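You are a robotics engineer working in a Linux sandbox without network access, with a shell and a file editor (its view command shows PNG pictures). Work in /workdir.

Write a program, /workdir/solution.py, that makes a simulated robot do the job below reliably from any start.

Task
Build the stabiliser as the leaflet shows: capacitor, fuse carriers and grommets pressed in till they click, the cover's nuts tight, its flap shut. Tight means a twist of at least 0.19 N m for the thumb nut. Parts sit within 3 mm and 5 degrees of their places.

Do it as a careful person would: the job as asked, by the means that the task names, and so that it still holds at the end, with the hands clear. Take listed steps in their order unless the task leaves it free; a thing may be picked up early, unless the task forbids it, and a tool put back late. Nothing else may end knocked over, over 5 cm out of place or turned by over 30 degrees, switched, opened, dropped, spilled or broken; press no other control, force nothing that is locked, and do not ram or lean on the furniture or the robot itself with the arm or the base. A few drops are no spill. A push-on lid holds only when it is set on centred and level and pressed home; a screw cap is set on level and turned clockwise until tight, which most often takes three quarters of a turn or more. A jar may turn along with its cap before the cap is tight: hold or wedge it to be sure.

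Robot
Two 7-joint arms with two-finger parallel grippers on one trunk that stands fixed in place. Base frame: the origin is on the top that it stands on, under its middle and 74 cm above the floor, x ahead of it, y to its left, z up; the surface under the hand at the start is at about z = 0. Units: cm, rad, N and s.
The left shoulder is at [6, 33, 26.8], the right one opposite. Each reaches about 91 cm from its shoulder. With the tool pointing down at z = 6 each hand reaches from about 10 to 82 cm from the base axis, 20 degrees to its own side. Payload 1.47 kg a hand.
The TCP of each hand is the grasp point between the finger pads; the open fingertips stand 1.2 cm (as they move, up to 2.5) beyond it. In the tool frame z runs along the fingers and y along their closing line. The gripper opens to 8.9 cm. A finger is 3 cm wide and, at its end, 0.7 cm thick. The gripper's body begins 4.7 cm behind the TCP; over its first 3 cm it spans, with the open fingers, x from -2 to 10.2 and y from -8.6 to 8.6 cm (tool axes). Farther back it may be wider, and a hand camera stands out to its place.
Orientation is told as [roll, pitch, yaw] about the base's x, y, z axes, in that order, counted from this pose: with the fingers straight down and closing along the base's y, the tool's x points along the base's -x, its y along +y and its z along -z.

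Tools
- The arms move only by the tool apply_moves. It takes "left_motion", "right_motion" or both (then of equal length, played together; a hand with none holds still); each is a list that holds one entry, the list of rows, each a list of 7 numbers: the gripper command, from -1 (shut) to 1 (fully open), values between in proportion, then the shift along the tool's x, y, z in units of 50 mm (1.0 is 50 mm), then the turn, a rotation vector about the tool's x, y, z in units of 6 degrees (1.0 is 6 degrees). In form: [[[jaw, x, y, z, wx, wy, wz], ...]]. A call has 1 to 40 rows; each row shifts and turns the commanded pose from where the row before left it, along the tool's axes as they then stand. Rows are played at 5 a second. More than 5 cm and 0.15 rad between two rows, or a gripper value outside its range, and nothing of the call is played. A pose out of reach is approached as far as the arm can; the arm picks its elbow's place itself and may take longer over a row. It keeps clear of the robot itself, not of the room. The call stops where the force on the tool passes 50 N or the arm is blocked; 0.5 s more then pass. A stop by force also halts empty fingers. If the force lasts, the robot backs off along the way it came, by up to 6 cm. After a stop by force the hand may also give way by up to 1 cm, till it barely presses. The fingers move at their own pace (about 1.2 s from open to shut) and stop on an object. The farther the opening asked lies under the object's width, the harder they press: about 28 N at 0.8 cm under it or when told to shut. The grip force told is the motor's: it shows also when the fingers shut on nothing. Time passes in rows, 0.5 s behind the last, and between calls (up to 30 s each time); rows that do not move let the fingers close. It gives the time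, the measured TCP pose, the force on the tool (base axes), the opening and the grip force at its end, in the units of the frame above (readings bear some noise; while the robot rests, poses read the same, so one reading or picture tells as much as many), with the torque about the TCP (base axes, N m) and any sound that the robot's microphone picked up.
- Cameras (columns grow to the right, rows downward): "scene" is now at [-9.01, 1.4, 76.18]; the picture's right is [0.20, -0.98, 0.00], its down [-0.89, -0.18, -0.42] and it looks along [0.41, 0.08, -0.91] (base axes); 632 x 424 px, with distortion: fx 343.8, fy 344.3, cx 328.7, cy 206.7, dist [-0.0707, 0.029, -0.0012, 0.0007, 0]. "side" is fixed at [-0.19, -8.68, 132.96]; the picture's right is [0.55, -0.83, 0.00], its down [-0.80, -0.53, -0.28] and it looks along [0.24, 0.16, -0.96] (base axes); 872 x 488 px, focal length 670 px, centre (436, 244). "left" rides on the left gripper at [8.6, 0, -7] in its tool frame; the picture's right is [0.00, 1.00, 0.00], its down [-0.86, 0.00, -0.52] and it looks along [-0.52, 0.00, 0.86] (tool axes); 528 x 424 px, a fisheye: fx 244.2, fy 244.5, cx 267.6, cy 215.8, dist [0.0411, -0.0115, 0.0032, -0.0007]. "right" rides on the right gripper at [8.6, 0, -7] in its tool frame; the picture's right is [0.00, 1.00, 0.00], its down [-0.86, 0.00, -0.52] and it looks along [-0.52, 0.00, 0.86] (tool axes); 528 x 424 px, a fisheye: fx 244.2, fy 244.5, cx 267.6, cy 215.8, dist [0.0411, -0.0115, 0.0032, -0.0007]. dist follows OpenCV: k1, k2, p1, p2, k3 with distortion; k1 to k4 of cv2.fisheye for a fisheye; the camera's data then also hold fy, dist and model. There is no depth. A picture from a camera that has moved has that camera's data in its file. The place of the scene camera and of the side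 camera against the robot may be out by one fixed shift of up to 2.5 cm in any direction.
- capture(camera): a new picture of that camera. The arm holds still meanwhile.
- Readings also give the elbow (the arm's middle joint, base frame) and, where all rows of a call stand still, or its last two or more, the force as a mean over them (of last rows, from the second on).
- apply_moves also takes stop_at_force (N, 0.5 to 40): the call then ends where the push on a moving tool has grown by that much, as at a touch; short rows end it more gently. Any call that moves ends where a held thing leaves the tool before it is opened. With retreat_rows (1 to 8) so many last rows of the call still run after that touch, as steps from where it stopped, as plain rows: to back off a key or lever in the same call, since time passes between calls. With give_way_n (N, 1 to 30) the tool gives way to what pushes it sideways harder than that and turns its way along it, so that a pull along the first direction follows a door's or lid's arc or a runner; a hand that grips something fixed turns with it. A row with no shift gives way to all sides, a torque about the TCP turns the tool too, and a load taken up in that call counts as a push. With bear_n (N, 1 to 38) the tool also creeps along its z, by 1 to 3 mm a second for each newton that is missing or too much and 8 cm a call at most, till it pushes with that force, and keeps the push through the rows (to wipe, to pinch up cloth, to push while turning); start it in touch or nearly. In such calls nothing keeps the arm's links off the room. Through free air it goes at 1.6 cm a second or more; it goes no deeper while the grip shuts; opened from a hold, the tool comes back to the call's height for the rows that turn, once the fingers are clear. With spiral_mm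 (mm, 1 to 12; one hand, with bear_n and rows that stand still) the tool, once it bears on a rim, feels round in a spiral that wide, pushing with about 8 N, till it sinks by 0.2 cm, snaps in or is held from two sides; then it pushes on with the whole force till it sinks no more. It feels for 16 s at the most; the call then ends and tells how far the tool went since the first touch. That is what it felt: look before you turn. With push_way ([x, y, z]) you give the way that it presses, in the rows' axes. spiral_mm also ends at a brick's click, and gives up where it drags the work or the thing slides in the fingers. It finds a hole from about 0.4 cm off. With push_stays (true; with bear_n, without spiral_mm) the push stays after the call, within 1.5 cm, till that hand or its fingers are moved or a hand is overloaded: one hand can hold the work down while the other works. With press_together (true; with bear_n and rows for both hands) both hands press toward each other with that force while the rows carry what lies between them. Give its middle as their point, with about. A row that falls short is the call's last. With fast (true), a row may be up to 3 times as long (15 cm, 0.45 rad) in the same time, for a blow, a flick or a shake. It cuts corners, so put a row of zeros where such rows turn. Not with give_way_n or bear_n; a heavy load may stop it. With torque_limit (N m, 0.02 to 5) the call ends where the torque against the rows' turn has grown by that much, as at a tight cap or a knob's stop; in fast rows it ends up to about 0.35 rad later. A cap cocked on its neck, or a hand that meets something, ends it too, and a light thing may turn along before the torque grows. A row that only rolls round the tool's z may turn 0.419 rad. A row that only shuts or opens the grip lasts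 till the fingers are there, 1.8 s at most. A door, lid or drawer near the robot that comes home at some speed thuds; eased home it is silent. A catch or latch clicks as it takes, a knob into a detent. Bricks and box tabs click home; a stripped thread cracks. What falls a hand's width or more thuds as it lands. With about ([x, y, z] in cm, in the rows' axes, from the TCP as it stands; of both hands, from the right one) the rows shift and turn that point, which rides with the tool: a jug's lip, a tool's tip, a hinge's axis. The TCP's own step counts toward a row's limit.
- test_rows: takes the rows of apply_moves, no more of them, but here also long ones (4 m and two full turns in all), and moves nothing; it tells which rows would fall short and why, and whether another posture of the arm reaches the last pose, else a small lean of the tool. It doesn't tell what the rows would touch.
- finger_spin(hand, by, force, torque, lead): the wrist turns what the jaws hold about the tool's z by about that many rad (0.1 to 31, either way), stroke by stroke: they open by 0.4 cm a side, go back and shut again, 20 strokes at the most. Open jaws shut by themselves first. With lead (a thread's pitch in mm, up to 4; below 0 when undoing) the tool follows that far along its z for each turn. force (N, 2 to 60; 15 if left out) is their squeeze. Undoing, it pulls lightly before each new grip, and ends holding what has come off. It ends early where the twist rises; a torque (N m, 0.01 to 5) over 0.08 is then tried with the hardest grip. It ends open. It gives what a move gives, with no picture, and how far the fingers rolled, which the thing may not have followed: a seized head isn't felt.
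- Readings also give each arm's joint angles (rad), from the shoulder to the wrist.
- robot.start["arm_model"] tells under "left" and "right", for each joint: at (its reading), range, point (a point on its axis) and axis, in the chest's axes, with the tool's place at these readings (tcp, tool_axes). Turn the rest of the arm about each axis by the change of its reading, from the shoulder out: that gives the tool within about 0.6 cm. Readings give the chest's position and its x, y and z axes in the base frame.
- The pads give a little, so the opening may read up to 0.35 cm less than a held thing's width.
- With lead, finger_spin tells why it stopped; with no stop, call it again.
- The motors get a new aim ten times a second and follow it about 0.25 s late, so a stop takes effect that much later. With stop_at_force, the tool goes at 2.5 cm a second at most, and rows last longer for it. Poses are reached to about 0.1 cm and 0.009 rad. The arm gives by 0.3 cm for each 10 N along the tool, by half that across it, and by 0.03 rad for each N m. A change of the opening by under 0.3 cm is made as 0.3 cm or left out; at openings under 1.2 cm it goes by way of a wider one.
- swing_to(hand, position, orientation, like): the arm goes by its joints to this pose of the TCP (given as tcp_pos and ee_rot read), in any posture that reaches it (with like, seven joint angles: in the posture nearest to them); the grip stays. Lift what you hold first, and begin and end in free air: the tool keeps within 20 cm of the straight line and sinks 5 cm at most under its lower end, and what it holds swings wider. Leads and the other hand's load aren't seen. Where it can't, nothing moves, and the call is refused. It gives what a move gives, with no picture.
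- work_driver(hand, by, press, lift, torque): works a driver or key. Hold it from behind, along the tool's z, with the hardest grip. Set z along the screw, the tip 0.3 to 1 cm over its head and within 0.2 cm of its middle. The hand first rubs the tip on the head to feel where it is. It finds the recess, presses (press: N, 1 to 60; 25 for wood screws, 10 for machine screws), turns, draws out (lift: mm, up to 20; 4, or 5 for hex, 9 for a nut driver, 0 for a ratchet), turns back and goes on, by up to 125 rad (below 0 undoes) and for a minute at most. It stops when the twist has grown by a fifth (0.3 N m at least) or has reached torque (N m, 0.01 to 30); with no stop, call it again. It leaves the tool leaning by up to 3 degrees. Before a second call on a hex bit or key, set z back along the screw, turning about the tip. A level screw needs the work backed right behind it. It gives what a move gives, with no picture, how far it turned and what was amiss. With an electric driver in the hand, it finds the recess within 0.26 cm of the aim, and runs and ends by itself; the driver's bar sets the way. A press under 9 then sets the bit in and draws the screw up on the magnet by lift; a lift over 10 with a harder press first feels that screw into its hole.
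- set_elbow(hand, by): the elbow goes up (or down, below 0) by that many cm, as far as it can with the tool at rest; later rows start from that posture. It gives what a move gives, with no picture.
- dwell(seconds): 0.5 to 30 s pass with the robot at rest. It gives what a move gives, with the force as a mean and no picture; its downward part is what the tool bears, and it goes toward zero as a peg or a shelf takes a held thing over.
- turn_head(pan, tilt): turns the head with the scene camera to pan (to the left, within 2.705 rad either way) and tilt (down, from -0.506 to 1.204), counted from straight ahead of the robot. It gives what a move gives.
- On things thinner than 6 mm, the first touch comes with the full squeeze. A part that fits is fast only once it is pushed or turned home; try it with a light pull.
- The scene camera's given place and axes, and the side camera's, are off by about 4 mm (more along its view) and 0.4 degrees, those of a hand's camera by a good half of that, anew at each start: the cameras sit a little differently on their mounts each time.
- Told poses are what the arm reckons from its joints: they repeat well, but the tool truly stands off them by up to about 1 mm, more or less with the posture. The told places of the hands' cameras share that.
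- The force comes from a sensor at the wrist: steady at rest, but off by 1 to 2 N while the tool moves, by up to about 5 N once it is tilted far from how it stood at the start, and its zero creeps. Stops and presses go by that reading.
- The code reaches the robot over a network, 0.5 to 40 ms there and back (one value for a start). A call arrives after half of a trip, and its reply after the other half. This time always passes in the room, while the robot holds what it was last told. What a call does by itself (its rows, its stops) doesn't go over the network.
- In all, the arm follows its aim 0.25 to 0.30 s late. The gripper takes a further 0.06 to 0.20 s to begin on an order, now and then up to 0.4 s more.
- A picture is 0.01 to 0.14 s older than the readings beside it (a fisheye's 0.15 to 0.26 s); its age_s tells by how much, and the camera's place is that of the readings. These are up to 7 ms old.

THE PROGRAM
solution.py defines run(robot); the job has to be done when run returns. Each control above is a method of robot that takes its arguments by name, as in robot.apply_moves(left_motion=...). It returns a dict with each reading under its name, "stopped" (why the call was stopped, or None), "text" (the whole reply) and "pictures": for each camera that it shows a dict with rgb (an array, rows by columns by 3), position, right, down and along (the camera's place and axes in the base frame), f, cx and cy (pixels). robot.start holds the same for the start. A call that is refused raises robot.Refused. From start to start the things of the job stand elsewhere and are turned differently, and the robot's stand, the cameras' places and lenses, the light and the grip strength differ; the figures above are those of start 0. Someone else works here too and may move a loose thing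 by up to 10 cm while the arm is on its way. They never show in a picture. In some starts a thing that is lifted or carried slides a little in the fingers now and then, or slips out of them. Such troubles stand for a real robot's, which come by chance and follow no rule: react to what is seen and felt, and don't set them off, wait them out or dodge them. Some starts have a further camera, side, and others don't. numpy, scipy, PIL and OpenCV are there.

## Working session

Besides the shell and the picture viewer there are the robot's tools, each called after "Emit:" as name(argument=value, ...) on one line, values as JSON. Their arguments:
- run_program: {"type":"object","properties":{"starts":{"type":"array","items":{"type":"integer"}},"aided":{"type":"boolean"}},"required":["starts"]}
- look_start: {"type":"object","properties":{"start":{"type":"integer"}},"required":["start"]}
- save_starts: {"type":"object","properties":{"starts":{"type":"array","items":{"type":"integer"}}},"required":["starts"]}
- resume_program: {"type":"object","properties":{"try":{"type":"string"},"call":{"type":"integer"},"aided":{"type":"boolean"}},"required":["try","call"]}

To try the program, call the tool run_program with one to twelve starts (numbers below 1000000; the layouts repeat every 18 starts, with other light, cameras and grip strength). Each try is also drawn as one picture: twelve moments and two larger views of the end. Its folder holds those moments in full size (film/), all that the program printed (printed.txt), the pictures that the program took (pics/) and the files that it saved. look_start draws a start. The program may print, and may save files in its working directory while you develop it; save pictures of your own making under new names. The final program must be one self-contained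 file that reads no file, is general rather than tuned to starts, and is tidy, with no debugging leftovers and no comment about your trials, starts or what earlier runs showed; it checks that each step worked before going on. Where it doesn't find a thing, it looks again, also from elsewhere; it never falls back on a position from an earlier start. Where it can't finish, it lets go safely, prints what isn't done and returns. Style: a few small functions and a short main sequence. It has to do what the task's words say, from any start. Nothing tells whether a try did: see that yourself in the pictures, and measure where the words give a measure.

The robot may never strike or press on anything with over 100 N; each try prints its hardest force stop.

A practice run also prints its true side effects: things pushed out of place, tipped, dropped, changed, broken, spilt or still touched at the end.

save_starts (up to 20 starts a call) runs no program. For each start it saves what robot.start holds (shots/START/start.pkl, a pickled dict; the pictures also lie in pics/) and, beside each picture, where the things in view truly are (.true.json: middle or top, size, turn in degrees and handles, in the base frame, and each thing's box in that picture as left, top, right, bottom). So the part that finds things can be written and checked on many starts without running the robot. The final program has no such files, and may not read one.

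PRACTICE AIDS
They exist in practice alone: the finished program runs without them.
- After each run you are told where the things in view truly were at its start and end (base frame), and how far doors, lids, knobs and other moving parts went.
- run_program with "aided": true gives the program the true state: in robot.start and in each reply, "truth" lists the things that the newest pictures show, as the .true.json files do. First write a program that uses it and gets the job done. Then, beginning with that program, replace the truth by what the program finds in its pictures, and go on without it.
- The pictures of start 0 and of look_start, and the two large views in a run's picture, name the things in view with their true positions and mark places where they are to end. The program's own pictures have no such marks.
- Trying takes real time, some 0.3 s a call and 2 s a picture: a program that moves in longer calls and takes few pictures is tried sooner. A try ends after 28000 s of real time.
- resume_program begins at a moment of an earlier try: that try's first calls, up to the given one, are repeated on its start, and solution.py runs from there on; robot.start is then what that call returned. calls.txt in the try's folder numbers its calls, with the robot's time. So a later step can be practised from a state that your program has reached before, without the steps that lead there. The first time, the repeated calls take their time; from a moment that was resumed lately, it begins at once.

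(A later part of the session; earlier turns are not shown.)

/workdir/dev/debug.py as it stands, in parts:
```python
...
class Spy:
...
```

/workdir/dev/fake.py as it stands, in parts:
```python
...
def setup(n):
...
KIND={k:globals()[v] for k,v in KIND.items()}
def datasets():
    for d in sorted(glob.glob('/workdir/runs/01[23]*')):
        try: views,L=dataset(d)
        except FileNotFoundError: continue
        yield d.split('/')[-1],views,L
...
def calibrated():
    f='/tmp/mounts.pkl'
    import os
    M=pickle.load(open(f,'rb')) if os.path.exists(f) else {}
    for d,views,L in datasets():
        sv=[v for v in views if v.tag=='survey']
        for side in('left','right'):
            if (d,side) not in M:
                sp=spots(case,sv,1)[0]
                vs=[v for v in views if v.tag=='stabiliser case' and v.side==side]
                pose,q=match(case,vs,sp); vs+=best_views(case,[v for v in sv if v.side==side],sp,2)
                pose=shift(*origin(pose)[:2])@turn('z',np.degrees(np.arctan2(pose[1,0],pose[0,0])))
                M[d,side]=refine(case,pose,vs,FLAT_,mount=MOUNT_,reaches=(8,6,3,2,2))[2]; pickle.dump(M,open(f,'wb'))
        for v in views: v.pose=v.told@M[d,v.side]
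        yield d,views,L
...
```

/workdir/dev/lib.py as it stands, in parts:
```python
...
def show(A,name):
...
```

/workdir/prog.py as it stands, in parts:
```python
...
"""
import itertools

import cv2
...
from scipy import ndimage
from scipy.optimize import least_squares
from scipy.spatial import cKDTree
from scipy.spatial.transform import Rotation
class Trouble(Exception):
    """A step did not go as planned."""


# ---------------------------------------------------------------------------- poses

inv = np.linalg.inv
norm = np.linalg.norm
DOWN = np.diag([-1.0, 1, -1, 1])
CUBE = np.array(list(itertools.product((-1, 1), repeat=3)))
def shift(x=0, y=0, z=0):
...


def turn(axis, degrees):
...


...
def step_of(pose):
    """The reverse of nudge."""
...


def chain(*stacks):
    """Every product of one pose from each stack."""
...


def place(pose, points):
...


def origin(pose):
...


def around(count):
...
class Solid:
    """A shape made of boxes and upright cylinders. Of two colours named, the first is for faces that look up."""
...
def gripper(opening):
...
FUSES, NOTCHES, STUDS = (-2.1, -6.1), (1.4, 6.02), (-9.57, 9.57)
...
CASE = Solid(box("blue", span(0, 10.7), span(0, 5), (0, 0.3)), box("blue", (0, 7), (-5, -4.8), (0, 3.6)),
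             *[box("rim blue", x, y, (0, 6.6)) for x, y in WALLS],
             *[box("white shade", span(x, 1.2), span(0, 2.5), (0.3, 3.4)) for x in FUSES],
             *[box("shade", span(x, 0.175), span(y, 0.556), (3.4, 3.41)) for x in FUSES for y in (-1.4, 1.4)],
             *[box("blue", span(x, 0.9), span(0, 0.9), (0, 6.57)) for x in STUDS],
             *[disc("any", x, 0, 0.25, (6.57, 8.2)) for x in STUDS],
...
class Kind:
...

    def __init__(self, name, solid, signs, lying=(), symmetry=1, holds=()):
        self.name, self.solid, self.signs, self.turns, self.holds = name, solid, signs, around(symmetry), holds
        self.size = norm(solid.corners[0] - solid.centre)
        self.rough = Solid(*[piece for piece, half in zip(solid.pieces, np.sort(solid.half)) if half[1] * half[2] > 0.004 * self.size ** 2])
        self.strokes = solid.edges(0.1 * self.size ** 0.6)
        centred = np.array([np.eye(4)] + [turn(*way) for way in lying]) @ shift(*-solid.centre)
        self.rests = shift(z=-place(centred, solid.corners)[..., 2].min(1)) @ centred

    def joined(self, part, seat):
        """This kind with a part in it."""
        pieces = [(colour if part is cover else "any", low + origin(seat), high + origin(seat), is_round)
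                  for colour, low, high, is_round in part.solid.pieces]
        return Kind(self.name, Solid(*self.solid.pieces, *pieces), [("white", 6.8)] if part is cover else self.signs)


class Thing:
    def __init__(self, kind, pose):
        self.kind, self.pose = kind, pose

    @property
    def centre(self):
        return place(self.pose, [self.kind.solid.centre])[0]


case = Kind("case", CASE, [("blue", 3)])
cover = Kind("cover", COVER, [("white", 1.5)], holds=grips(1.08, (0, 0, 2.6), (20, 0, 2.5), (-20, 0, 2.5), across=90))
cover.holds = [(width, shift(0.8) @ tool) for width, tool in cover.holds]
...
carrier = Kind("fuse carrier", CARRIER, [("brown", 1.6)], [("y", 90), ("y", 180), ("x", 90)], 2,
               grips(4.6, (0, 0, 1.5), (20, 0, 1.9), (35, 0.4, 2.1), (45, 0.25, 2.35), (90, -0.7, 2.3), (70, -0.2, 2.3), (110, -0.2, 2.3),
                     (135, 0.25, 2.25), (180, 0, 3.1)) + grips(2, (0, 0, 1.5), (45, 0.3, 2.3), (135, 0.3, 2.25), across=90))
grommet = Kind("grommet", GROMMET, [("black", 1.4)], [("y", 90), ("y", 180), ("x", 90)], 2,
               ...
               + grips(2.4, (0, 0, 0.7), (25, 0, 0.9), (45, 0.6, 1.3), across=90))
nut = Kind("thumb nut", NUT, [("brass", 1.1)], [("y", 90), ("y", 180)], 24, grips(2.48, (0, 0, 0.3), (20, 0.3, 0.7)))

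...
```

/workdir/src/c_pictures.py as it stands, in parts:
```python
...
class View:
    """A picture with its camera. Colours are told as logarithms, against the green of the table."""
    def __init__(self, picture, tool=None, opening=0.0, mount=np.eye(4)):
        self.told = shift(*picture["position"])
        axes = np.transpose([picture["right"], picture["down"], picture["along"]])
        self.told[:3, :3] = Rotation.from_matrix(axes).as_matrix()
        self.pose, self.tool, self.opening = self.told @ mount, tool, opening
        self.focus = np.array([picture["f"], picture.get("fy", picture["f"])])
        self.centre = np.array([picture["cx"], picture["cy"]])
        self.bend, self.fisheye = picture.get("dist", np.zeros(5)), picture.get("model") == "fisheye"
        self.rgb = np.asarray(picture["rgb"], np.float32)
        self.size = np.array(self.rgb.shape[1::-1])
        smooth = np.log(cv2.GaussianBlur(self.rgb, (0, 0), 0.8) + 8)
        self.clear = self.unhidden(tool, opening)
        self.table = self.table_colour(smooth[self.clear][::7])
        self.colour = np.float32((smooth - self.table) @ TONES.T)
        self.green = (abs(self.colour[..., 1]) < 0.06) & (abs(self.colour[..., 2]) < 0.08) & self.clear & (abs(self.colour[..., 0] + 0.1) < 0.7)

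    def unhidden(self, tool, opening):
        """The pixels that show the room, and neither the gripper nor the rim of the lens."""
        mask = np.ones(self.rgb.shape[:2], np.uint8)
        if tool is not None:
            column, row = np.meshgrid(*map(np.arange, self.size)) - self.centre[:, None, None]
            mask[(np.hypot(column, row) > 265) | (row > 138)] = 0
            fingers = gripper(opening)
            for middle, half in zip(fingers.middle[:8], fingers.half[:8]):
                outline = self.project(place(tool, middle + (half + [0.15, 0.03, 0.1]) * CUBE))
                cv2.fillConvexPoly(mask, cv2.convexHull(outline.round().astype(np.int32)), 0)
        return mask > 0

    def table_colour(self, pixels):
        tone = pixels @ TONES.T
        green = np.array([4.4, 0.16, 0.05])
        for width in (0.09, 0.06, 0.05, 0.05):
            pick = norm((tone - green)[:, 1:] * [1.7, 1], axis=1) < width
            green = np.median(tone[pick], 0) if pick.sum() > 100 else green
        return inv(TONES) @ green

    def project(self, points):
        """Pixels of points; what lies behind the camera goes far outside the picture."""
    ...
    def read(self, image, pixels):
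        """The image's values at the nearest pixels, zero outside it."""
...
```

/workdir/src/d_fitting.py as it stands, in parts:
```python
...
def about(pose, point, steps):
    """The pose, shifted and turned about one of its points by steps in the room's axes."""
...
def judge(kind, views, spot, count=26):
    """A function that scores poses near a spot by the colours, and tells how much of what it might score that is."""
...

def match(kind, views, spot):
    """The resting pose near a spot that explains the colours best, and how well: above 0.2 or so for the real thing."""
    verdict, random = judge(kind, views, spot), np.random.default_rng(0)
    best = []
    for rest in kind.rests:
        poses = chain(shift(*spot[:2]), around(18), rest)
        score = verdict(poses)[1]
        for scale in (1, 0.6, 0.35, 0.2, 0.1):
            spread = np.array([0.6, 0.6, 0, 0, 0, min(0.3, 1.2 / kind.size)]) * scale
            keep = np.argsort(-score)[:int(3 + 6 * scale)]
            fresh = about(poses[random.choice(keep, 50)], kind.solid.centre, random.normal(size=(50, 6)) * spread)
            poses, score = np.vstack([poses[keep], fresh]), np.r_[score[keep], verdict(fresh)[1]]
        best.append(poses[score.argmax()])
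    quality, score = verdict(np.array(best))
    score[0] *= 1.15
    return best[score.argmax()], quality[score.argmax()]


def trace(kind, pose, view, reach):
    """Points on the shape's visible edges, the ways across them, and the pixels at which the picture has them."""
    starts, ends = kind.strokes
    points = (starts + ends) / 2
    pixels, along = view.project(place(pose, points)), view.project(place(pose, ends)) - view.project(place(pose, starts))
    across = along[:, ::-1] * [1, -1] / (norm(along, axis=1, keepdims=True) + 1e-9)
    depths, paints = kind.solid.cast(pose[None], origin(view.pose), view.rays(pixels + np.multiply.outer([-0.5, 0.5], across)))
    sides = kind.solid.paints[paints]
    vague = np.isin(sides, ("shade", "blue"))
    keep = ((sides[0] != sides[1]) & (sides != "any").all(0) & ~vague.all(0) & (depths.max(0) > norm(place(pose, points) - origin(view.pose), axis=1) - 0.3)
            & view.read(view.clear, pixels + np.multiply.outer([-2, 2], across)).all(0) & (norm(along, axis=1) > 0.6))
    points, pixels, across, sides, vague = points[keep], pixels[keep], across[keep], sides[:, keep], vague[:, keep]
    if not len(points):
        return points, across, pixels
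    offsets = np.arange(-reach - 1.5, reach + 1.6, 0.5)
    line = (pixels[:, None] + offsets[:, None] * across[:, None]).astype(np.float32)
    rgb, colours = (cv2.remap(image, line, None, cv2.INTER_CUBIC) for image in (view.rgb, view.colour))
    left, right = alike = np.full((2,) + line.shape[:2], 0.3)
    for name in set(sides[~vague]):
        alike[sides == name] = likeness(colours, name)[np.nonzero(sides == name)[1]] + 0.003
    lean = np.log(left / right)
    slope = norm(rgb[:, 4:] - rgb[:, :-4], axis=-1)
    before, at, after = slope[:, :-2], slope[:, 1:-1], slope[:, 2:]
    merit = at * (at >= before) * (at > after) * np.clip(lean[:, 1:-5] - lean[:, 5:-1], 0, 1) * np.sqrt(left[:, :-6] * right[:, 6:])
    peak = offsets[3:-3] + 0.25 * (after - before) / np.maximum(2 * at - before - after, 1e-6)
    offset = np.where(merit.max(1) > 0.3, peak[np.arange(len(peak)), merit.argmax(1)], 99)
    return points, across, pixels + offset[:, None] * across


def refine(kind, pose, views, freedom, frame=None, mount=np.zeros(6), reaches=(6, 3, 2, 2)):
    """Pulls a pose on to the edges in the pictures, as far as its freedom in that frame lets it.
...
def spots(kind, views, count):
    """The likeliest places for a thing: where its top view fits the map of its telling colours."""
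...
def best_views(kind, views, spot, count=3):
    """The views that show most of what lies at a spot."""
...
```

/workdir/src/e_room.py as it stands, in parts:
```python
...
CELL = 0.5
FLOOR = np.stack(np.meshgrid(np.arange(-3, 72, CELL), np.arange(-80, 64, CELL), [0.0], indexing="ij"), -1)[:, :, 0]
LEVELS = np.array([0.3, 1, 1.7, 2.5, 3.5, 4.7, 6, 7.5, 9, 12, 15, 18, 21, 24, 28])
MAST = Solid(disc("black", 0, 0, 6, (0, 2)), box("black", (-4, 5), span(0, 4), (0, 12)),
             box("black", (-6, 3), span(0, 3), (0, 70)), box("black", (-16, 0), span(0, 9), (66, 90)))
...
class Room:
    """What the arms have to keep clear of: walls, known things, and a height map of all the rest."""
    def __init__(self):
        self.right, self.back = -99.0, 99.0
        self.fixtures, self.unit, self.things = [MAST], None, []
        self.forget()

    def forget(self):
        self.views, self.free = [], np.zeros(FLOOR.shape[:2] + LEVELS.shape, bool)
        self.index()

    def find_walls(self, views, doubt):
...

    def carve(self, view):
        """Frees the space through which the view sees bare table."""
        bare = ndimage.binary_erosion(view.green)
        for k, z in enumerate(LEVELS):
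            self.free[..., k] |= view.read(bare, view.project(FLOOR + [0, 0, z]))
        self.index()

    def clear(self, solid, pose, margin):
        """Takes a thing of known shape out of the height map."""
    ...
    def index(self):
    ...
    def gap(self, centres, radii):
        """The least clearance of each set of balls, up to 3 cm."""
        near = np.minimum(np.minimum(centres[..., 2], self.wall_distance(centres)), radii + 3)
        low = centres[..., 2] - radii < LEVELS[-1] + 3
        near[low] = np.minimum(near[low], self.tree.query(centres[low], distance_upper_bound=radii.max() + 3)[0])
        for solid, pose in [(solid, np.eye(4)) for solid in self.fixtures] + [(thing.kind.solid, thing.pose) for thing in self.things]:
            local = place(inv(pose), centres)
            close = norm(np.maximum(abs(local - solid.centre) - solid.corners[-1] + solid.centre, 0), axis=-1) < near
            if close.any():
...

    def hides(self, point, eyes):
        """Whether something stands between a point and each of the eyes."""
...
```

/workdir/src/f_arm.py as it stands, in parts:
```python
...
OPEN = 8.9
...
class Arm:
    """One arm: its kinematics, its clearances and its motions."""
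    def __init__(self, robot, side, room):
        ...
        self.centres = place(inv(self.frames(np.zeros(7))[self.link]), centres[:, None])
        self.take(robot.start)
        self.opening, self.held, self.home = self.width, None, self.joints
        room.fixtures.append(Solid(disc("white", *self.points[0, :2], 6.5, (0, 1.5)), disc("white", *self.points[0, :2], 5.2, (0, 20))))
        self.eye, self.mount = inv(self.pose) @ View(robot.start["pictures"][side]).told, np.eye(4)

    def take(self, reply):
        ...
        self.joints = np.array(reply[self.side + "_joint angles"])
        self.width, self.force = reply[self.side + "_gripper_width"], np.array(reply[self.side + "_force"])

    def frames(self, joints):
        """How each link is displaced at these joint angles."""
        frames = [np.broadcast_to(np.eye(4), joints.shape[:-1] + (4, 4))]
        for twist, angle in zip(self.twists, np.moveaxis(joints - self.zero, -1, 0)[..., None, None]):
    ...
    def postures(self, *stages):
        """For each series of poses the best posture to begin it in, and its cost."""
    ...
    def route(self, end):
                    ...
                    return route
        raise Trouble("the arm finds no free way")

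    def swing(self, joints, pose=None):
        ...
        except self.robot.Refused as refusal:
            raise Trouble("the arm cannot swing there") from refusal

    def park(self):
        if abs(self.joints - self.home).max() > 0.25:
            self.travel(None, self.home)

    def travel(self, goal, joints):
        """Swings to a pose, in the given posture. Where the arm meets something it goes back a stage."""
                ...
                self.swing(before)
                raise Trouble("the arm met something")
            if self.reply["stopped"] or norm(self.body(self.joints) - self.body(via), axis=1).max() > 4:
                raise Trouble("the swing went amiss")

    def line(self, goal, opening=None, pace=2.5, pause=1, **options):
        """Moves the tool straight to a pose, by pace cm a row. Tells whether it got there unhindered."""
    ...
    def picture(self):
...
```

```bash
cd /workdir && python - <<'E'
import re
def sub(f,a,b):
    s=open(f).read(); assert s.count(a)==1,(f,a,s.count(a)); open(f,'w').write(s.replace(a,b))
sub('src/a_shapes.py','from scipy.optimize import least_squares\n','')
s=open('src/d_fitting.py').read()
i,j=s.index('def match('),s.index('def trace(')
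s=s[:i]+'''def match(kind, views, spot, heights=(0,)):
    """The pose near a spot that explains the colours best, how well (above 0.2 or so for the real thing), and its score.

    Given heights above the table to start from, the thing may also lie raised and tilted."""
    verdict, random = judge(kind, views, spot), np.random.default_rng(0)
    spread = np.array([0.6, 0.6, 0.5, 0.07, 0.07, min(0.3, 1.2 / kind.size)]) * [1, 1, any(heights), any(heights), any(heights), 1]
    best = []
    for rest in kind.rests:
        poses = chain(shift(*spot[:2], np.array(heights)), around(18), rest)
        score = verdict(poses)[1]
        for scale in np.repeat([1, 0.6, 0.35, 0.2, 0.1], 1 + any(heights)):
            keep = np.argsort(-score)[:int(3 + 6 * scale)]
            fresh = about(poses[random.choice(keep, 50)], kind.solid.centre, random.normal(size=(50, 6)) * spread * scale)
            poses, score = np.vstack([poses[keep], fresh]), np.r_[score[keep], verdict(fresh)[1]]
        best.append(poses[score.argmax()])
    quality, score = verdict(np.array(best))
    score[0] *= 1.15
    return best[score.argmax()], quality[score.argmax()], score.max()


'''+s[j:]
open('src/d_fitting.py','w').write(s)
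sub('src/e_room.py','''        self.fixtures, self.unit, self.things = [MAST], None, []
        self.forget()

    def forget(self):
        self.views, self.free = [], np.zeros(FLOOR.shape[:2] + LEVELS.shape, bool)
        self.index()
''','''        self.fixtures, self.unit = [MAST], None
        self.redraw([])

    def redraw(self, views):
        """Starts the height map afresh from these views."""
        self.views, self.taken = views, []
        self.free = np.zeros(FLOOR.shape[:2] + LEVELS.shape, bool)
        self.carve(*views)
''')
sub('src/e_room.py','''    def carve(self, view):
        """Frees the space through which the view sees bare table."""
        bare = ndimage.binary_erosion(view.green)
        for k, z in enumerate(LEVELS):
            self.free[..., k] |= view.read(bare, view.project(FLOOR + [0, 0, z]))
        self.index()
''','''    def carve(self, *views):
        """Frees the space through which the views see bare table."""
        for view in views:
            bare = ndimage.binary_erosion(view.green)
            for k, z in enumerate(LEVELS):
                self.free[..., k] |= view.read(bare, view.project(FLOOR + [0, 0, z]))
        self.index()
''')
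sub('src/e_room.py','''        for solid, pose in [(solid, np.eye(4)) for solid in self.fixtures] + [(thing.kind.solid, thing.pose) for thing in self.things]:
''','''        for solid, pose in [(solid, np.eye(4)) for solid in self.fixtures] + ([(self.unit.kind.solid, self.unit.pose)] if self.unit else []):
''')
sub('src/f_arm.py','''        self.take(robot.start)
        self.opening, self.held, self.home = self.width, None, self.joints
''','''        self.held, self.held_width = None, 0.0
        self.take(robot.start)
        self.opening, self.home = self.width, self.joints
''')
sub('src/f_arm.py','''np.array(reply[self.side + "_force"])
''','''np.array(reply[self.side + "_force"])
        if self.held and self.width < self.held_width - 0.6:
            self.held = None
            raise Slip("the part slipped out of the fingers")
''')
sub('src/a_shapes.py','''    """A step did not go as planned."""
''','''    """A step did not go as planned."""


class NoWay(Trouble):
    """An arm cannot get to a pose."""
''')
s=open('src/f_arm.py').read()
s=s.replace('raise Slip(','raise Trouble(').replace('Trouble("the arm finds no free way")','NoWay("the arm finds no free way")').replace('Trouble("the arm cannot swing there")','NoWay("the arm cannot swing there")').replace('Trouble("the arm met something")','NoWay("the arm met something")').replace('Trouble("the swing went amiss")','NoWay("the swing went amiss")')
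open('src/f_arm.py','w').write(s)
E
cat > src/g_look.py <<'E'
# ---------------------------------------------------------------------------- looking and finding

SURVEY = {"left": [(28, 10), (40, 34), (22, 28), (12, 10), (42, 8)],
          "right": [(28, -12), (44, -20), (46, -44), (28, -42), (12, -16)]}
# How far a fit may shift and turn things, and a camera on its mount.
FLAT = np.array([1, 1, 0.002, 0.0002, 0.0002, 0.3])
LOOSE = np.array([1, 1, 0.7, 0.1, 0.1, 0.3])
MOUNT = np.array([0.2, 0.2, 0.3, 0.004, 0.004, 0.004])


def wake(robot):
    """Finds the walls with the head camera and chooses where each arm waits."""
    room = Room()
    arms = [Arm(robot, side, room) for side in ("left", "right")]
    arms[0].other, arms[1].other = arms[::-1]
    robot.turn_head(pan=-0.6, tilt=1.05)
    room.find_walls([View(reply["pictures"]["scene"]) for reply in (robot.start, robot.capture(camera="scene"))], 2.5)
    for arm in arms:
        arm.line(shift(z=max(35 - arm.pose[2, 3], 0)) @ arm.pose, OPEN)
        arm.home = arm.joints
    for arm in arms:
        places = shift(arm.points[0, 0] + np.array([[20], [28]]), arm.points[0, 1] * np.array([1, 1.25]), 50)
        joints, cost = arm.postures(chain(places, around(8), DOWN))
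        arm.home = joints[cost.argmin()]
    return arms


def first_of(plans):
    """Carries out the cheapest plan that works. A plan is a cost, an arm, a goal, a posture and whatever else."""
    for plan in sorted((plan for plan in plans if np.isfinite(plan[0])), key=lambda plan: plan[0])[:10]:
        try:
            plan[1].travel(*plan[2:4])
            return plan
        except NoWay:
            continue
    raise NoWay("no arm can get there")


def look(arms, point, distances=(19, 25, 32), pitches=(0, 15, 31, 45), apart=()):
    """Takes a picture of a point, from a side that is in plain sight and unlike those of the views in apart."""
    room, plans = arms[0].room, []
    turned = chain(around(12), turn("y", np.array(pitches)), DOWN)
    sight = (turned @ arms[0].eye @ turn("x", 8))[:, :3, 2]
    sameness = np.zeros(len(turned))
    for view in apart:
        swing = np.arccos(np.clip(sight @ (point - origin(view.pose)) / norm(point - origin(view.pose)), -1, 1))
        roll = np.arccos(np.clip(turned[:, :3, 1] @ view.tool[:3, 1], -1, 1))
        sameness += 4 * np.maximum(0, 0.7 - swing) + 2 * np.maximum(0, 1.5 - roll)
    for arm, distance in itertools.product(arms, distances):
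        eyes, hand = point - distance * sight, arm.hand()
        goals = shift(*(eyes - origin(turned @ arm.eye)).T) @ turned
        free = np.flatnonzero(room.gap(place(goals, hand[:, :3]), hand[:, 3]) > 1.5)
        if len(free):
            joints, cost = arm.postures(goals[free])
            cost += 0.12 * distance + 3 * room.hides(point, eyes[free]) + sameness[free] + 1.5 * (not arm.other.parked)
            plans += [(cost[k], arm, goals[free[k]], joints[k]) for k in np.argsort(cost)[:4]]
    view = first_of(plans)[1].picture()
    room.carve(view)
    return view


def candidates(room, kind, views, count=5):
    """Things of a kind that the views show lying about, the surest first."""
    for spot in spots(kind, views, count):
        pose, quality, _ = match(kind, best_views(kind, views, spot), spot)
        thing = Thing(kind, pose)
        known = room.taken + ([room.unit] if room.unit else [])
        if quality > 0.12 and all(other.kind.solid.distance(place(inv(other.pose), [thing.centre]))[0] > 0 for other in known):
            yield thing


def examine(kind, views, spot):
    """Fits a thing closely: flat on the table unless it clearly lies on something."""
    flat, raised = match(kind, views, spot), match(kind, views, spot, (0.5, 1.5, 2.5))
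    lies_flat = kind is not cover and raised[2] < 1.15 * flat[2]
    pose, quality, _ = flat if lies_flat else raised
    pose, share, _ = refine(kind, pose, views, FLAT if lies_flat else LOOSE)
    return Thing(kind, pose) if quality > 0.25 and share > 0.3 else None


def find(arms, kind, near=None):
    """Finds a loose part in the survey, or near a given spot, and examines it from two sides."""
    room, distances = arms[0].room, np.array([17, 23, 30]) + 0.7 * kind.size
    for spot in [near] if near is not None else (thing.centre for thing in candidates(room, kind, room.views)):
        views = [look(arms, spot, distances)]
        seen = [thing.centre for thing in candidates(room, kind, views, 3) if norm(thing.centre - spot) < 12]
        spot = min(seen, key=lambda centre: norm(centre - spot), default=spot)
        views.append(look(arms, spot, distances, apart=views))
        thing = examine(kind, views, spot)
        if thing:
            room.clear(kind.solid, thing.pose, 0.9)
            return thing, views
    raise Trouble(f"no {kind.name} is to be seen")


def survey(arms):
    """Maps the table from above with both hand cameras, and finds the case on it."""
    room, views = arms[0].room, []
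    kind = room.unit.kind if room.unit else case
    for arm in arms:
        for x, y in SURVEY[arm.side]:
            with contextlib.suppress(NoWay):
                views.append(look([arm], np.array([x, max(y, room.right + 12), 0]), (34, 44), (23, 38)))
    room.find_walls(views, 0.5)
    room.redraw(views)
    fits = [match(kind, best_views(kind, views, spot), spot) for spot in spots(kind, views, 2)]
    if not fits:
        raise Trouble("the case is nowhere to be seen")
    room.unit = Thing(kind, max(fits, key=lambda fit: fit[1])[0])
    room.unit.pose = refine(kind, room.unit.pose, best_views(kind, views, room.unit.centre), FLAT)[0]
    room.clear(kind.solid, room.unit.pose, 1.3)
    for solid in room.fixtures:
        room.clear(solid, np.eye(4), 1)


def calibrate(arm):
    """Finds how the hand's camera sits on its mount, by looking at the case from three sides."""
    unit, views = arm.room.unit, []
    for _ in range(3):
        views.append(look([arm], unit.centre, (24, 30, 38), apart=views))
    pose, share, mount = refine(unit.kind, unit.pose, views, FLAT, mount=MOUNT, reaches=(8, 6, 3, 2, 2))
    if share < 0.55:
        raise Trouble("the case is not where it was")
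    unit.pose, arm.mount, arm.calibrated = pose, arm.mount @ mount, True
E
cat > src/h_handle.py <<'E'
# ---------------------------------------------------------------------------- picking and placing

RISE = 7
# How far a part may sit off its reckoned pose in the fingers, in the tool's axes.
IN_HAND = np.array([0.4, 0.03, 0.15, 0.005, 0.1, 0.005])


def access(arm, tools, opening):
    """Costs and postures for coming straight down to these poses of the tool."""
    cost, joints = np.full(len(tools), np.inf), np.zeros((len(tools), 7))
    balls, gaps = gripper(opening).balls(), np.where((tools[:, 2, 2] < -0.45) & (abs(tools[:, 2, 1]) < 0.3), 3.0, -1)
    for z in (0, 1.5, 4):
        gaps[gaps > 0] = np.minimum(gaps[gaps > 0], arm.room.gap(place(shift(z=z) @ tools[gaps > 0], balls[:, :3]), balls[:, 3]))
    free = gaps > 0
    if free.any():
        joints[free], cost[free] = arm.postures(shift(z=RISE) @ tools[free], tools[free])
    return cost + 3 * np.maximum(0.6 - gaps, 0) + 2 * (1 + tools[:, 2, 2]), joints


def holding_costs(arms, kind, poses, play):
    """The cost of holding a part at each of the poses, by arm and by way of holding it."""
    return np.array([[access(arm, chain(poses, kind.turns, grip), width + play)[0].reshape(len(poses), -1).min(1)
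                      for width, grip in kind.holds] for arm in arms])


def stands(room, kind):
    """Poses in which a part can be set down on free patches of the table."""
    patches = FLOOR[40:96:8, 112:212:8].reshape(-1, 3)
    busy = room.height > 0
    busy |= room.unit.kind.solid.distance(place(inv(room.unit.pose), FLOOR + [0, 0, 0.1])) < 1
    space = ndimage.distance_transform_edt(~busy)[40:96:8, 112:212:8].ravel() * CELL
    merit, chosen = np.minimum(space, kind.size + 8) - 0.05 * norm(patches - [30, 0, 0], axis=1), []
    for k in np.argsort(-merit):
        if space[k] > kind.size + 1 and all(norm(patches[k] - other) > 10 for other in chosen):
            chosen.append(patches[k])
    return chain(shift(*np.reshape(chosen[:3], (-1, 3)).T), around(8), kind.rests[kind.stands])


def choose(arms, part, seat):
    """The ways to hold a part, cheapest first, each with where to set it down if it cannot go straight to its seat."""
    kind = part.kind
    picking = holding_costs(arms, kind, part.pose[None], 1.4)
    seating = holding_costs(arms, kind, seat[None], 0.7) + np.array([kind.fit_cost(grip) for _, grip in kind.holds])[:, None]
    total, targets = picking + seating, [None]
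    if total.min() > 9:
        poses = stands(arms[0].room, kind)
        staging = holding_costs(arms, kind, poses, 1.4)
        onward = (staging + seating).min((0, 1))
        onward = np.minimum(onward, (staging + (staging + onward).min(2, keepdims=True)).min((0, 1)) + 2)
        total, targets = np.concatenate([total, picking + staging + onward + 2], 2), targets + list(poses)
    ranked = sorted(np.ndindex(total.shape[:2]), key=lambda index: total[index].min())
    return [(total[a, k].min(), arms[a], kind.holds[k], targets[total[a, k].argmin()]) for a, k in ranked[:4] if np.isfinite(total[a, k].min())]


def pick(arms, part, views, seat):
    """Picks up a part. Returns the arm, and a pose to set the part down in if it has to be gripped anew."""
    kind, plans = part.kind, []
    for total, arm, (width, grip), target in choose(arms, part, seat):
        grips = kind.turns @ grip
        cost, joints = access(arm, part.pose @ grips, width + 1.4)
        plans += [(total + cost[k] - cost.min(), arm, shift(z=RISE) @ part.pose @ grips[k], joints[k], width, grips[k], target)
                  for k in np.argsort(cost)[:3]]
    _, arm, _, _, width, grip, target = first_of(plans)
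    view = arm.picture()
    if judge(kind, [view], part.centre)(part.pose[None])[0][0] < 0.15:
        raise Trouble(f"the {kind.name} has moved")
    pose = refine(kind, part.pose, [view] + views, LOOSE if part.raised else FLAT)[0]
    arm.line(shift(z=RISE - 2) @ pose @ grip, width + 1.4, pause=4)
    if not arm.line(pose @ grip, pace=0.6, stop_at_force=8):
        raise Trouble("the fingers met something")
    arm.grip(0)
    if abs(arm.width + 0.1 - width) > 0.35:
        arm.grip(width + 1.4)
        raise Trouble(f"the fingers missed the {kind.name}")
    arm.held, arm.held_width = Thing(kind, inv(grip)), arm.width
    arm.room.taken.append(part)
    arm.line(shift(z=RISE) @ arm.pose, pace=1.2)
    return arm, target


def carry(arm, poses, offset):
    """Carries the held part to the handiest of these poses, which it returns, and stays off it by a shift."""
    tools = poses @ inv(arm.held.pose)
    cost = access(arm, tools, arm.width + 0.8)[0]
    best = np.argsort(cost)[:6]
    goals = offset(tools[best]) @ tools[best]
    joints, more = arm.postures(goals, shift(z=RISE) @ tools[best], tools[best])
    return first_of(zip(cost[best] + 0.3 * more, [arm] * 6, goals, joints, poses[best]))[4]


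def check_hold(arm):
    """Corrects the held part's pose in the fingers from a picture. Returns that view, with the part blanked out."""
    view, kind = arm.picture(), arm.held.kind
    pose = refine(kind, arm.pose @ arm.held.pose, [view], IN_HAND, arm.pose, reaches=(9, 6, 3, 2))[0]
    arm.held.pose = inv(arm.pose) @ pose
    view.blank(kind.solid, pose)
    return view


def release(arm):
    arm.held = None
    arm.grip(arm.width + 0.8)
    arm.line(shift(z=RISE + 2) @ arm.pose, pace=1.5)


def set_down(arm, poses):
    """Sets the held part down in one of these poses. Returns where its centre then is."""
    kind = arm.held.kind
    pose = carry(arm, chain(poses, kind.turns), lambda tools: shift(z=RISE))
    check_hold(arm)
    arm.line(shift(z=1.5) @ pose @ inv(arm.held.pose))
    arm.line(shift(z=-2.2) @ arm.pose, pace=0.15, stop_at_force=3)
    release(arm)
    return Thing(kind, pose).centre


def fetch(arms, kind, seat):
    """Gets a part of this kind into one of the hands, held so that it can go into its seat. Returns that arm."""
    spot = None
    for _ in range(4):
        arm, target = pick(arms, *find(arms, kind, spot), arms[0].room.unit.pose @ seat)
        if target is None:
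            return arm
        spot = set_down(arm, target)
    raise Trouble(f"no grip suits the {kind.name}")


def lookout(kind, tools):
    """The shifts from over a seat to where the camera sees the case past the held part."""
    back = -tools[..., :3, 0] / norm(tools[..., :2, 0], axis=-1, keepdims=True) * (0.5 * kind.size + 1)
    return shift(back[..., 0], back[..., 1], RISE + 2)


def aim(arm, seat):
    """Looks at the held part and at the case. Returns the tool's pose at which the part is in its seat."""
    unit = arm.room.unit
    view = check_hold(arm)
    pose, share, _ = refine(unit.kind, unit.pose, [view], FLAT, reaches=(9, 6, 3, 2, 2))
    if share < 0.45:
        raise Trouble("the case is not where it was")
    unit.pose = pose
    return pose @ seat @ inv(arm.held.pose)


def offer(arm, seat, force):
    """Lowers the held part on to its seat, again and again, each time a little elsewhere. Yields how far it stays short."""
    unit, kind = arm.room.unit, arm.held.kind
    seat = inv(unit.pose) @ carry(arm, unit.pose @ seat @ kind.turns, lambda tools: lookout(kind, tools))
    post = arm.pose
    for x, y in [(0, 0), (0, 0), (0.1, 0), (-0.1, 0), (0, 0.1), (0, -0.1), (0.2, 0), (-0.2, 0)]:
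        goal = aim(arm, shift(x, y) @ seat)
        arm.line(shift(z=RISE + 2) @ goal)
        arm.line(shift(z=4) @ goal, pace=1.2, pause=2, stop_at_force=8)
        arm.line(shift(z=-1) @ goal, pace=0.2, pause=3, stop_at_force=force)
        yield arm.pose[2, 3] - goal[2, 3]
        arm.line(shift(z=RISE + 2) @ goal, pace=1.2)
        arm.line(post)
    raise Trouble(f"the {kind.name} does not go in")
E
cat > src/i_job.py <<'E'
# ---------------------------------------------------------------------------- the job

def finish(arm, seat):
    """Lets go of a part that is in its seat, which makes it part of the case."""
    unit, kind = arm.room.unit, arm.held.kind
    release(arm)
    unit.kind = unit.kind.joined(kind, seat)


def press_in(arms, kind, seat):
    arm = fetch(arms, kind, seat)
    for _ in offer(arm, seat, 22):
        if "snap" in arm.reply["text"]:
            return finish(arm, seat)


def put_on_cover(arms, seat):
    arm = fetch(arms, cover, seat)
    for short in offer(arm, seat, 6):
        if short < 0.25:
            return finish(arm, seat)


def tighten_nut(arms, seat):
    arm = fetch(arms, nut, seat)
    for short in offer(arm, seat, 4):
        if short < 0.65:
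            break
    arm.held = None
    arm.take(arm.robot.finger_spin(hand=arm.side, by=31, force=15, torque=0.3, lead=1))
    arm.held = Thing(nut, np.eye(4))
    finish(arm, seat)


def shut_flap(arms):
    """Tips the flap over with the closed fingers and presses it down until it clicks."""
    unit, plans = arms[0].room.unit, []
    arc = [(4.77 - 4.8 * np.cos(angle), 9.35 + 4.8 * np.sin(angle)) for angle in np.radians([75, 55, 35, 15, 0])]
    track = shift(-6.3, *np.transpose([(10, 19), (10, 14), *arc, (0, 8.8)]))
    for arm, roll in itertools.product(arms, (90, -90)):
        path = unit.pose @ track @ turn("z", roll) @ DOWN
        joints, cost = arm.postures(*path[[0, 1, -1], None])
        plans.append((cost[0], arm, path[0], joints[0], path))
    _, arm, _, _, path = first_of(plans)
    arm.grip(0)
    heard = ""
    for pose in path[1:]:
        free = arm.line(pose, pace=0.4, pause=0, stop_at_force=10)
        heard += arm.reply["text"]
        if not free:
            break
    arm.line(shift(z=RISE + 2) @ arm.pose)
    if "click" not in heard:
        raise Trouble("the flap did not click")


STEPS = [("capacitor", press_in, capacitor, shift(6.8, 1.4, 0.8)),
         *[(f"fuse carrier {k + 1}", press_in, carrier, shift(x, 0, 2.3)) for k, x in enumerate(FUSES)],
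         *[(f"grommet {k + 1}", press_in, grommet, shift(x, -4.9, 3.3)) for k, x in enumerate(NOTCHES)],
         ("cover", put_on_cover, shift(z=5.95)),
         *[(f"thumb nut {k + 1}", tighten_nut, shift(x, 0, 7.2)) for k, x in enumerate(STUDS)],
         ("flap", shut_flap)]


def stand_back(arms):
    """Lifts the hands clear, and sets down whatever they hold."""
    for arm in arms:
        if arm.pose[2, 3] < 16:
            arm.line(shift(z=16 - arm.pose[2, 3]) @ arm.pose, pace=1.2)
        if arm.held:
            set_down(arm, stands(arm.room, arm.held.kind))


def attempt(arms, step, arguments, stale):
    """Does a step. After any trouble it maps the table anew and starts the step over. Returns the last trouble, if it stays."""
    for _ in range(6):
        try:
            if stale:
                stand_back(arms)
                survey(arms)
            for arm in arms:
                if not arm.calibrated:
                    calibrate(arm)
            return step(arms, *arguments)
        except Trouble as trouble:
            reason, stale = str(trouble), True
    return reason


def run(robot):
    arms = wake(robot)
    for number, (name, step, *arguments) in enumerate(STEPS):
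        trouble = attempt(arms, step, arguments, number == 0 or STEPS[number - 1][0] == "cover")
        if trouble:
            print(f"Stopped at the {name}: {trouble}. Not done: {', '.join(name for name, *_ in STEPS[number:])}.")
            break
    with contextlib.suppress(Trouble):
        stand_back(arms)
        for arm in arms:
            arm.park()
E
python - <<'E'
def sub(f,a,b):
    s=open(f).read(); assert s.count(a)==1,(f,a,s.count(a)); open(f,'w').write(s.replace(a,b))
sub('src/a_shapes.py','import itertools\n','import contextlib\nimport itertools\n')
sub('src/f_arm.py','''    def park(self):
        if abs(self.joints - self.home).max() > 0.25:
''','''    @property
    def parked(self):
        return abs(self.joints - self.home).max() < 0.25

    def park(self):
        if not self.parked:
''')
sub('src/f_arm.py','''        self.eye, self.mount = inv(self.pose) @ View(robot.start["pictures"][side]).told, np.eye(4)
''','''        self.eye, self.mount, self.calibrated = inv(self.pose) @ View(robot.start["pictures"][side]).told, np.eye(4), False
''')
sub('src/c_pictures.py','''        self.clear = self.unhidden(tool, opening)
''','''        self.clear = np.ones(self.rgb.shape[:2], bool)
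        if tool is not None:
            column, row = np.meshgrid(*map(np.arange, self.size)) - self.centre[:, None, None]
            self.clear = (np.hypot(column, row) <= 265) & (row <= 138)
            self.blank(Solid(*gripper(opening).pieces[:8]), tool, [0.15, 0.03, 0.1])
''')
s=open('src/c_pictures.py').read()
i,j=s.index('    def unhidden('),s.index('    def table_colour(')
s=s[:i]+'''    def blank(self, solid, pose, margin=0.2):
        """Leaves out the pixels that a shape hides."""
        mask = self.clear.astype(np.uint8)
        for middle, half in zip(solid.middle, solid.half):
            outline = self.project(place(pose, middle + (half + margin) * CUBE))
            cv2.fillConvexPoly(mask, cv2.convexHull(outline.round().astype(np.int32)), 0)
        self.clear = mask > 0

'''+s[j:]
s=s.replace('self.pose, self.tool, self.opening = self.told @ mount, tool, opening','self.pose, self.tool = self.told @ mount, tool')
open('src/c_pictures.py','w').write(s)
sub('src/b_parts.py','''lying=(), symmetry=1, holds=()):
        self.name, self.solid, self.signs, self.turns, self.holds = name, solid, signs, around(symmetry), holds
''','''lying=(), symmetry=1, holds=(), stands=(0,), lean=45):
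        self.name, self.solid, self.signs, self.turns, self.holds = name, solid, signs, around(symmetry), holds
        self.stands, self.lean = list(stands), lean
''')
sub('src/b_parts.py','''    def joined(''','''    def fit_cost(self, grip):
        return 0 if -grip[2, 2] > np.cos(np.radians(self.lean + 1)) else np.inf

    def joined(''')
sub('src/b_parts.py','''(135, 0.3, 2.25), across=90))''','''(135, 0.3, 2.25), across=90), [1])''')
sub('src/b_parts.py','''grips(2.48, (0, 0, 0.3), (20, 0.3, 0.7)))''','''grips(2.48, (0, 0, 0.3), (20, 0.3, 0.7)), lean=0)''')
sub('src/b_parts.py','''    def __init__(self, kind, pose):
        self.kind, self.pose = kind, pose
''','''    def __init__(self, kind, pose, raised=False):
        self.kind, self.pose, self.raised = kind, pose, raised
''')
sub('src/g_look.py','return Thing(kind, pose) if quality','return Thing(kind, pose, not lies_flat) if quality')
E
cat > solution.py <<'E'
import sys; sys.path[:0]=['/workdir','/workdir/dev']
import debug
def run(robot): debug.run(robot)
E
cat >> dev/debug.py <<'E'

def run(robot,main=None):
    import shutil,importlib.util,traceback
    shutil.copy('/workdir/prog.py','prog_used.py')
    import prog as P
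    robot=Spy(robot); log=[]
    def yaw(p): return np.degrees(np.arctan2(p[1,0],p[0,0]))
    def near(name,c):
        ts=[t for t in robot.last if name.split()[-1] in t['name']]
        if not ts: return ''
        t=min(ts,key=lambda t:np.linalg.norm(np.array(t['centre'])-c)); return f"truth {t['centre']} yaw {t.get('yaw')} tilt {t.get('tilt')}"
    def wrap(name,show,owner=P):
        f=getattr(owner,name)
        def g(*a,**k):
            t=time.process_time(); r=f(*a,**k); s=show(r,*a,**k)
            if s: print(f'  {name} [{time.process_time()-t:.1f}s]',s)
            return r
        setattr(owner,name,g)
    def pic(v,arm):
        log.append(dict(n=robot.n,side=arm.side,tool=v.tool,opening=arm.width,pose=v.pose,truth=robot.last,held=arm.held and (arm.held.kind.name,arm.held.pose),unit=arm.room.unit and arm.room.unit.pose,joined=len(arm.room.unit.kind.solid.pieces) if arm.room.unit else 0,caller=sys._getframe(2).f_code.co_name))
        pickle.dump(dict(log=log,truth=list(robot.truth.values()),height=arm.room.height),open('log.pkl','wb'))
    wrap('picture',pic,P.Arm)
    def ref(r,kind,pose,views,freedom,frame=None,**k):
        c=P.Thing(kind,r[0]).centre; d=P.step_of(P.inv(frame)@r[0]@P.inv(pose)@frame) if frame is not None else np.r_[c-P.Thing(kind,pose).centre,P.step_of(r[0]@P.inv(pose))[3:]]
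        return f"{kind.name} c={c} yaw={yaw(r[0]):.1f} up={r[0][2,:3]} share={r[1]:.2f} moved={d[:3]} {np.degrees(d[3:]).round(1)} {near(kind.name,c)}"+(f" mount={P.step_of(r[2])*[1,1,1,57,57,57]}" if 'mount' in k else '')
    wrap('refine',ref)
    wrap('match',lambda r,kind,views,spot,h=None:f"{kind.name} n={len(views)} c={P.Thing(kind,r[0]).centre} up={r[0][2,:3]} q={r[1]:.2f} s={r[2]:.0f}"+(' raised' if h else ''))
    wrap('choose',lambda r,*a:'; '.join(f"{c:.1f} {arm.side} w{h[0]} lean{np.degrees(np.arccos(-h[1][2,2])):.0f} cam{h[1][2,0]:.1f} {'' if t is None else P.origin(t)}" for c,arm,h,t in r) or 'NONE')
    wrap('find_walls',lambda r,room,*a:f'{room.right:.1f} {room.back:.1f}',P.Room)
    init=P.Trouble.__init__
    def tinit(s,*a): print('  TROUBLE',type(s).__name__,*a,'<',[sys._getframe(i).f_code.co_name for i in (1,2,3)]); Exception.__init__(s,*a)
    P.Trouble.__init__=tinit
    at=P.attempt
    def attempt(arms,step,args,stale):
        print('== STEP',step.__name__,getattr(args[0],'name','') if args else '',f'call {robot.n} cpu {time.process_time():.0f}'); return at(arms,step,args,stale)
    P.attempt=attempt
    off=P.offer
    def offer(*a,**k):
        for s in off(*a,**k): print(f'  OFFER short {s:.2f}'); yield s
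    P.offer=offer
    try: (main or P.run)(robot)
    except Exception: traceback.print_exc(file=sys.stdout)
    print(f'== END call {robot.n} cpu {time.process_time():.0f}')
E
cat > /tmp/t.py <<'E'
from fake import *
import time
for d,views,L in datasets():
    if d!='013_start18': continue
    r,room,A,B=setup(0); arms=[A,B]
    for arm in arms:
        places = shift(arm.points[0, 0] + np.array([[20], [28]]), arm.points[0, 1] * np.array([1, 1.25]), 50)
        joints, cost = arm.postures(chain(places, around(8), DOWN)); arm.home=arm.joints=joints[cost.argmin()]; print(cost.min(),arm.home)
    sv=[v for v in views if v.tag=='survey']; room.find_walls(sv,.5); room.redraw(sv); room.carve(*views)
    sp=spots(case,sv,1)[0]; room.unit=Thing(case,refine(case,match(case,best_views(case,sv,sp),sp)[0],best_views(case,sv,sp),FLAT)[0]); room.clear(CASE,room.unit.pose,1.3)
    for s in room.fixtures: room.clear(s,np.eye(4),1)
    for name,step,*a in STEPS[:-1]:
        kind=a[0] if len(a)==2 else cover if name=='cover' else nut; seat=a[-1]
        t=time.time(); th=next(candidates(room,kind,sv)); th=examine(kind,best_views(kind,views,th.centre,2),th.centre); room.clear(kind.solid,th.pose,.9); room.taken.append(th); t1=time.time()
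        R=choose(arms,th,room.unit.pose@seat)
        print(name,th.centre,th.raised,f'{t1-t:.1f} {time.time()-t1:.1f}s','; '.join(f"{c:.1f} {arm.side} w{h[0]} lean{np.degrees(np.arccos(-h[1][2,2])):.0f} cam{h[1][2,0]:.1f} {'' if t is None else origin(t)}" for c,arm,h,t in R))
        room.unit.kind=room.unit.kind.joined(kind,seat)
    break
E
sed -i 's/for d in sorted(glob.glob(.\/workdir\/runs\/01\[23\]\*.)):/for d in sorted(glob.glob("\/workdir\/runs\/"+pat)):/; s/^def datasets():/def datasets(pat="01[23]*"):/' dev/fake.py; sed -i 's/in datasets():\n    if/XX/; s/for d,views,L in datasets():/for d,views,L in datasets("013_start18"):/' /tmp/t.py; tools/py /tmp/t.py
```

```text
0.12857573356144408 [-0.39 -0.66 -0.    1.79 -0.    2.01  1.96]
0.11379740889676673 [ 0.   -0.48  0.    1.69  0.    1.94 -2.36]
capacitor [30.65 32.14  2.25] False 1.1 1.0s 1.2 right w2.76 lean0 cam0.0 ; 1.2 right w2.76 lean0 cam0.0 ; 2.1 right w2.76 lean20 cam-0.3 ; 2.3 left w2.76 lean0 cam0.0 
fuse carrier 1 [21.08 38.61  0.97] False 1.2 1.6s 8.1 left w4.6 lean70 cam0.9 [ 41.   -13.73   0.97]; 8.8 left w4.6 lean70 cam-0.9 [ 41.   -13.73   0.97]
fuse carrier 2 [37.86 13.09  0.97] False 1.5 1.6s 
grommet 1 [15.06  9.98  1.2 ] False 1.2 0.5s 0.5 right w1.27 lean0 cam0.0 ; 0.5 right w1.27 lean0 cam0.0 ; 2.4 right w1.27 lean20 cam0.3 ; 2.8 left w1.27 lean0 cam0.0 
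grommet 2 [44.23 -0.77  1.2 ] False 1.6 0.6s 0.5 right w1.27 lean0 cam0.0 ; 0.5 right w1.27 lean0 cam0.0 ; 1.1 right w1.27 lean20 cam-0.3 ; 1.1 left w1.27 lean0 cam0.0 
cover [ 26.59 -22.26   4.45] True 1.0 0.3s 1.1 left w1.08 lean0 cam0.0 ; 1.3 left w1.08 lean0 cam0.0 ; 1.7 right w1.08 lean20 cam-0.3 ; 1.7 left w1.08 lean20 cam-0.3 
thumb nut 1 [35.37 -2.52  0.71] False 1.0 1.4s 1.0 right w2.48 lean0 cam0.0 ; 1.0 right w2.48 lean0 cam0.0 ; 1.8 left w2.48 lean0 cam0.0 ; 1.8 left w2.48 lean0 cam0.0 
thumb nut 2 [19.71  7.21  0.71] False 1.3 1.4s 1.0 right w2.48 lean0 cam0.0 ; 1.0 right w2.48 lean0 cam0.0 ; 2.0 left w2.48 lean0 cam0.0 ; 2.0 left w2.48 lean0 cam0.0 
```

```bash
cd /workdir && cat >> dev/fake.py <<'E'
def world(d,views):
    r,room,A,B=setup(int(d.split('start')[1])%18); arms=[A,B]
    sv=[v for v in views if v.tag=='survey']; room.find_walls(sv,.5)
    for arm in arms:
        places = shift(arm.points[0, 0] + np.array([[20], [28]]), arm.points[0, 1] * np.array([1, 1.25]), 50)
        joints, cost = arm.postures(chain(places, around(8), DOWN)); arm.home=arm.joints=joints[cost.argmin()]
    room.redraw(sv); room.carve(*views)
    sp=spots(case,sv,1)[0]; room.unit=Thing(case,refine(case,match(case,best_views(case,sv,sp),sp)[0],best_views(case,sv,sp),FLAT)[0]); room.clear(CASE,room.unit.pose,1.3)
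    for s in room.fixtures: room.clear(s,np.eye(4),1)
    return room,arms,sv
def gname(h): return f"w{h[0]}l{np.degrees(np.arccos(-h[1][2,2])):.0f}{'u' if h[1][2,0]>.01 else 'd' if h[1][2,0]<-.01 else ''}"
E
cat > /tmp/t.py <<'E'
from fake import *
for d,views,L in datasets("013_start18"):
    room,arms,sv=world(d,views)
    room.unit.kind=room.unit.kind.joined(capacitor,STEPS[0][-1])
    print([gname(h) for h in carrier.holds])
    for name,step,kind,seat in STEPS[1:3]:
        th=next(candidates(room,kind,sv)); th=examine(kind,best_views(kind,views,th.centre,2),th.centre); room.clear(kind.solid,th.pose,.9); room.taken.append(th)
        for P,play in((th.pose,1.4),(room.unit.pose@seat,.7)):
            print(holding_costs(arms,kind,P[None],play)[...,0].round(1))
            print('gaps',[f"{gname((w,g))}:{room.gap(place(chain(P,kind.turns,g),gripper(w+play).balls()[:,:3]),gripper(w+play).balls()[:,3])}" for w,g in kind.holds[:8]])
        room.unit.kind=room.unit.kind.joined(kind,seat)
E
tools/py /tmp/t.py
```

```text
['w4.6l0', 'w4.6l0', 'w4.6l20u', 'w4.6l20d', 'w4.6l35u', 'w4.6l35d', 'w4.6l45u', 'w4.6l45d', 'w4.6l90u', 'w4.6l90d', 'w4.6l70u', 'w4.6l70d', 'w4.6l110u', 'w4.6l110d', 'w4.6l135u', 'w4.6l135d', 'w4.6l180', 'w4.6l180', 'w2l0', 'w2l0', 'w2l45u', 'w2l45d', 'w2l135u', 'w2l135d']
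[[inf inf inf inf inf inf inf inf inf inf 1.4 1.9 inf inf inf inf inf inf inf inf inf inf inf inf]
 [inf inf inf inf inf inf inf inf inf inf inf inf inf inf inf inf inf inf inf inf inf inf inf inf]]
gaps ['w4.6l0:[ -5.63 -10.23]', 'w4.6l0:[-10.23  -5.63]', 'w4.6l20u:[-10.11  -6.16]', 'w4.6l20d:[-13.21  -2.24]', 'w4.6l35u:[-13.17  -2.29]', 'w4.6l35d:[-14.91   0.06]', 'w4.6l45u:[-14.36  -1.16]', 'w4.6l45d:[-15.54   0.47]']
[[0.9 0.9 1.5 1.3 1.8 inf 2.8 inf inf inf inf inf inf inf inf inf inf inf inf inf inf inf inf inf]
 [0.3 0.3 1.7 0.4 inf inf inf inf inf inf inf inf inf inf inf inf inf inf inf inf inf inf inf inf]]
gaps ['w4.6l0:[0.64 0.64]', 'w4.6l0:[0.64 0.64]', 'w4.6l20u:[0.27 0.62]', 'w4.6l20d:[0.27 0.62]', 'w4.6l35u:[-0.37  0.61]', 'w4.6l35d:[-0.81 -0.4 ]', 'w4.6l45u:[-0.69  0.31]', 'w4.6l45d:[-1.1  -1.36]']
[[inf inf inf inf inf inf inf inf inf inf inf inf inf inf inf inf inf inf inf inf inf inf inf inf]
 [inf inf inf inf inf inf inf inf inf inf inf inf inf inf inf inf inf inf inf inf inf inf inf inf]]
gaps ['w4.6l0:[ -5.63 -10.23]', 'w4.6l0:[-10.23  -5.63]', 'w4.6l20u:[-10.11  -6.16]', 'w4.6l20d:[-13.21  -4.04]', 'w4.6l35u:[-13.17  -2.29]', 'w4.6l35d:[-14.91  -1.83]', 'w4.6l45u:[-14.36  -1.76]', 'w4.6l45d:[-15.54  -1.4 ]']
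[[1.  1.  0.8 0.9 1.3 1.4 2.  2.  inf inf inf inf inf inf inf inf inf inf inf inf inf inf inf inf]
 [0.3 0.3 1.  0.4 2.1 inf 2.5 inf inf inf inf inf inf inf inf inf inf inf inf inf inf inf inf inf]]
gaps ['w4.6l0:[0.64 0.64]', 'w4.6l0:[0.64 0.64]', 'w4.6l20u:[0.62 0.62]', 'w4.6l20d:[0.62 0.62]', 'w4.6l35u:[0.51 0.61]', 'w4.6l35d:[-0.65  0.61]', 'w4.6l45u:[0.43 0.45]', 'w4.6l45d:[-1.73  0.45]']
```

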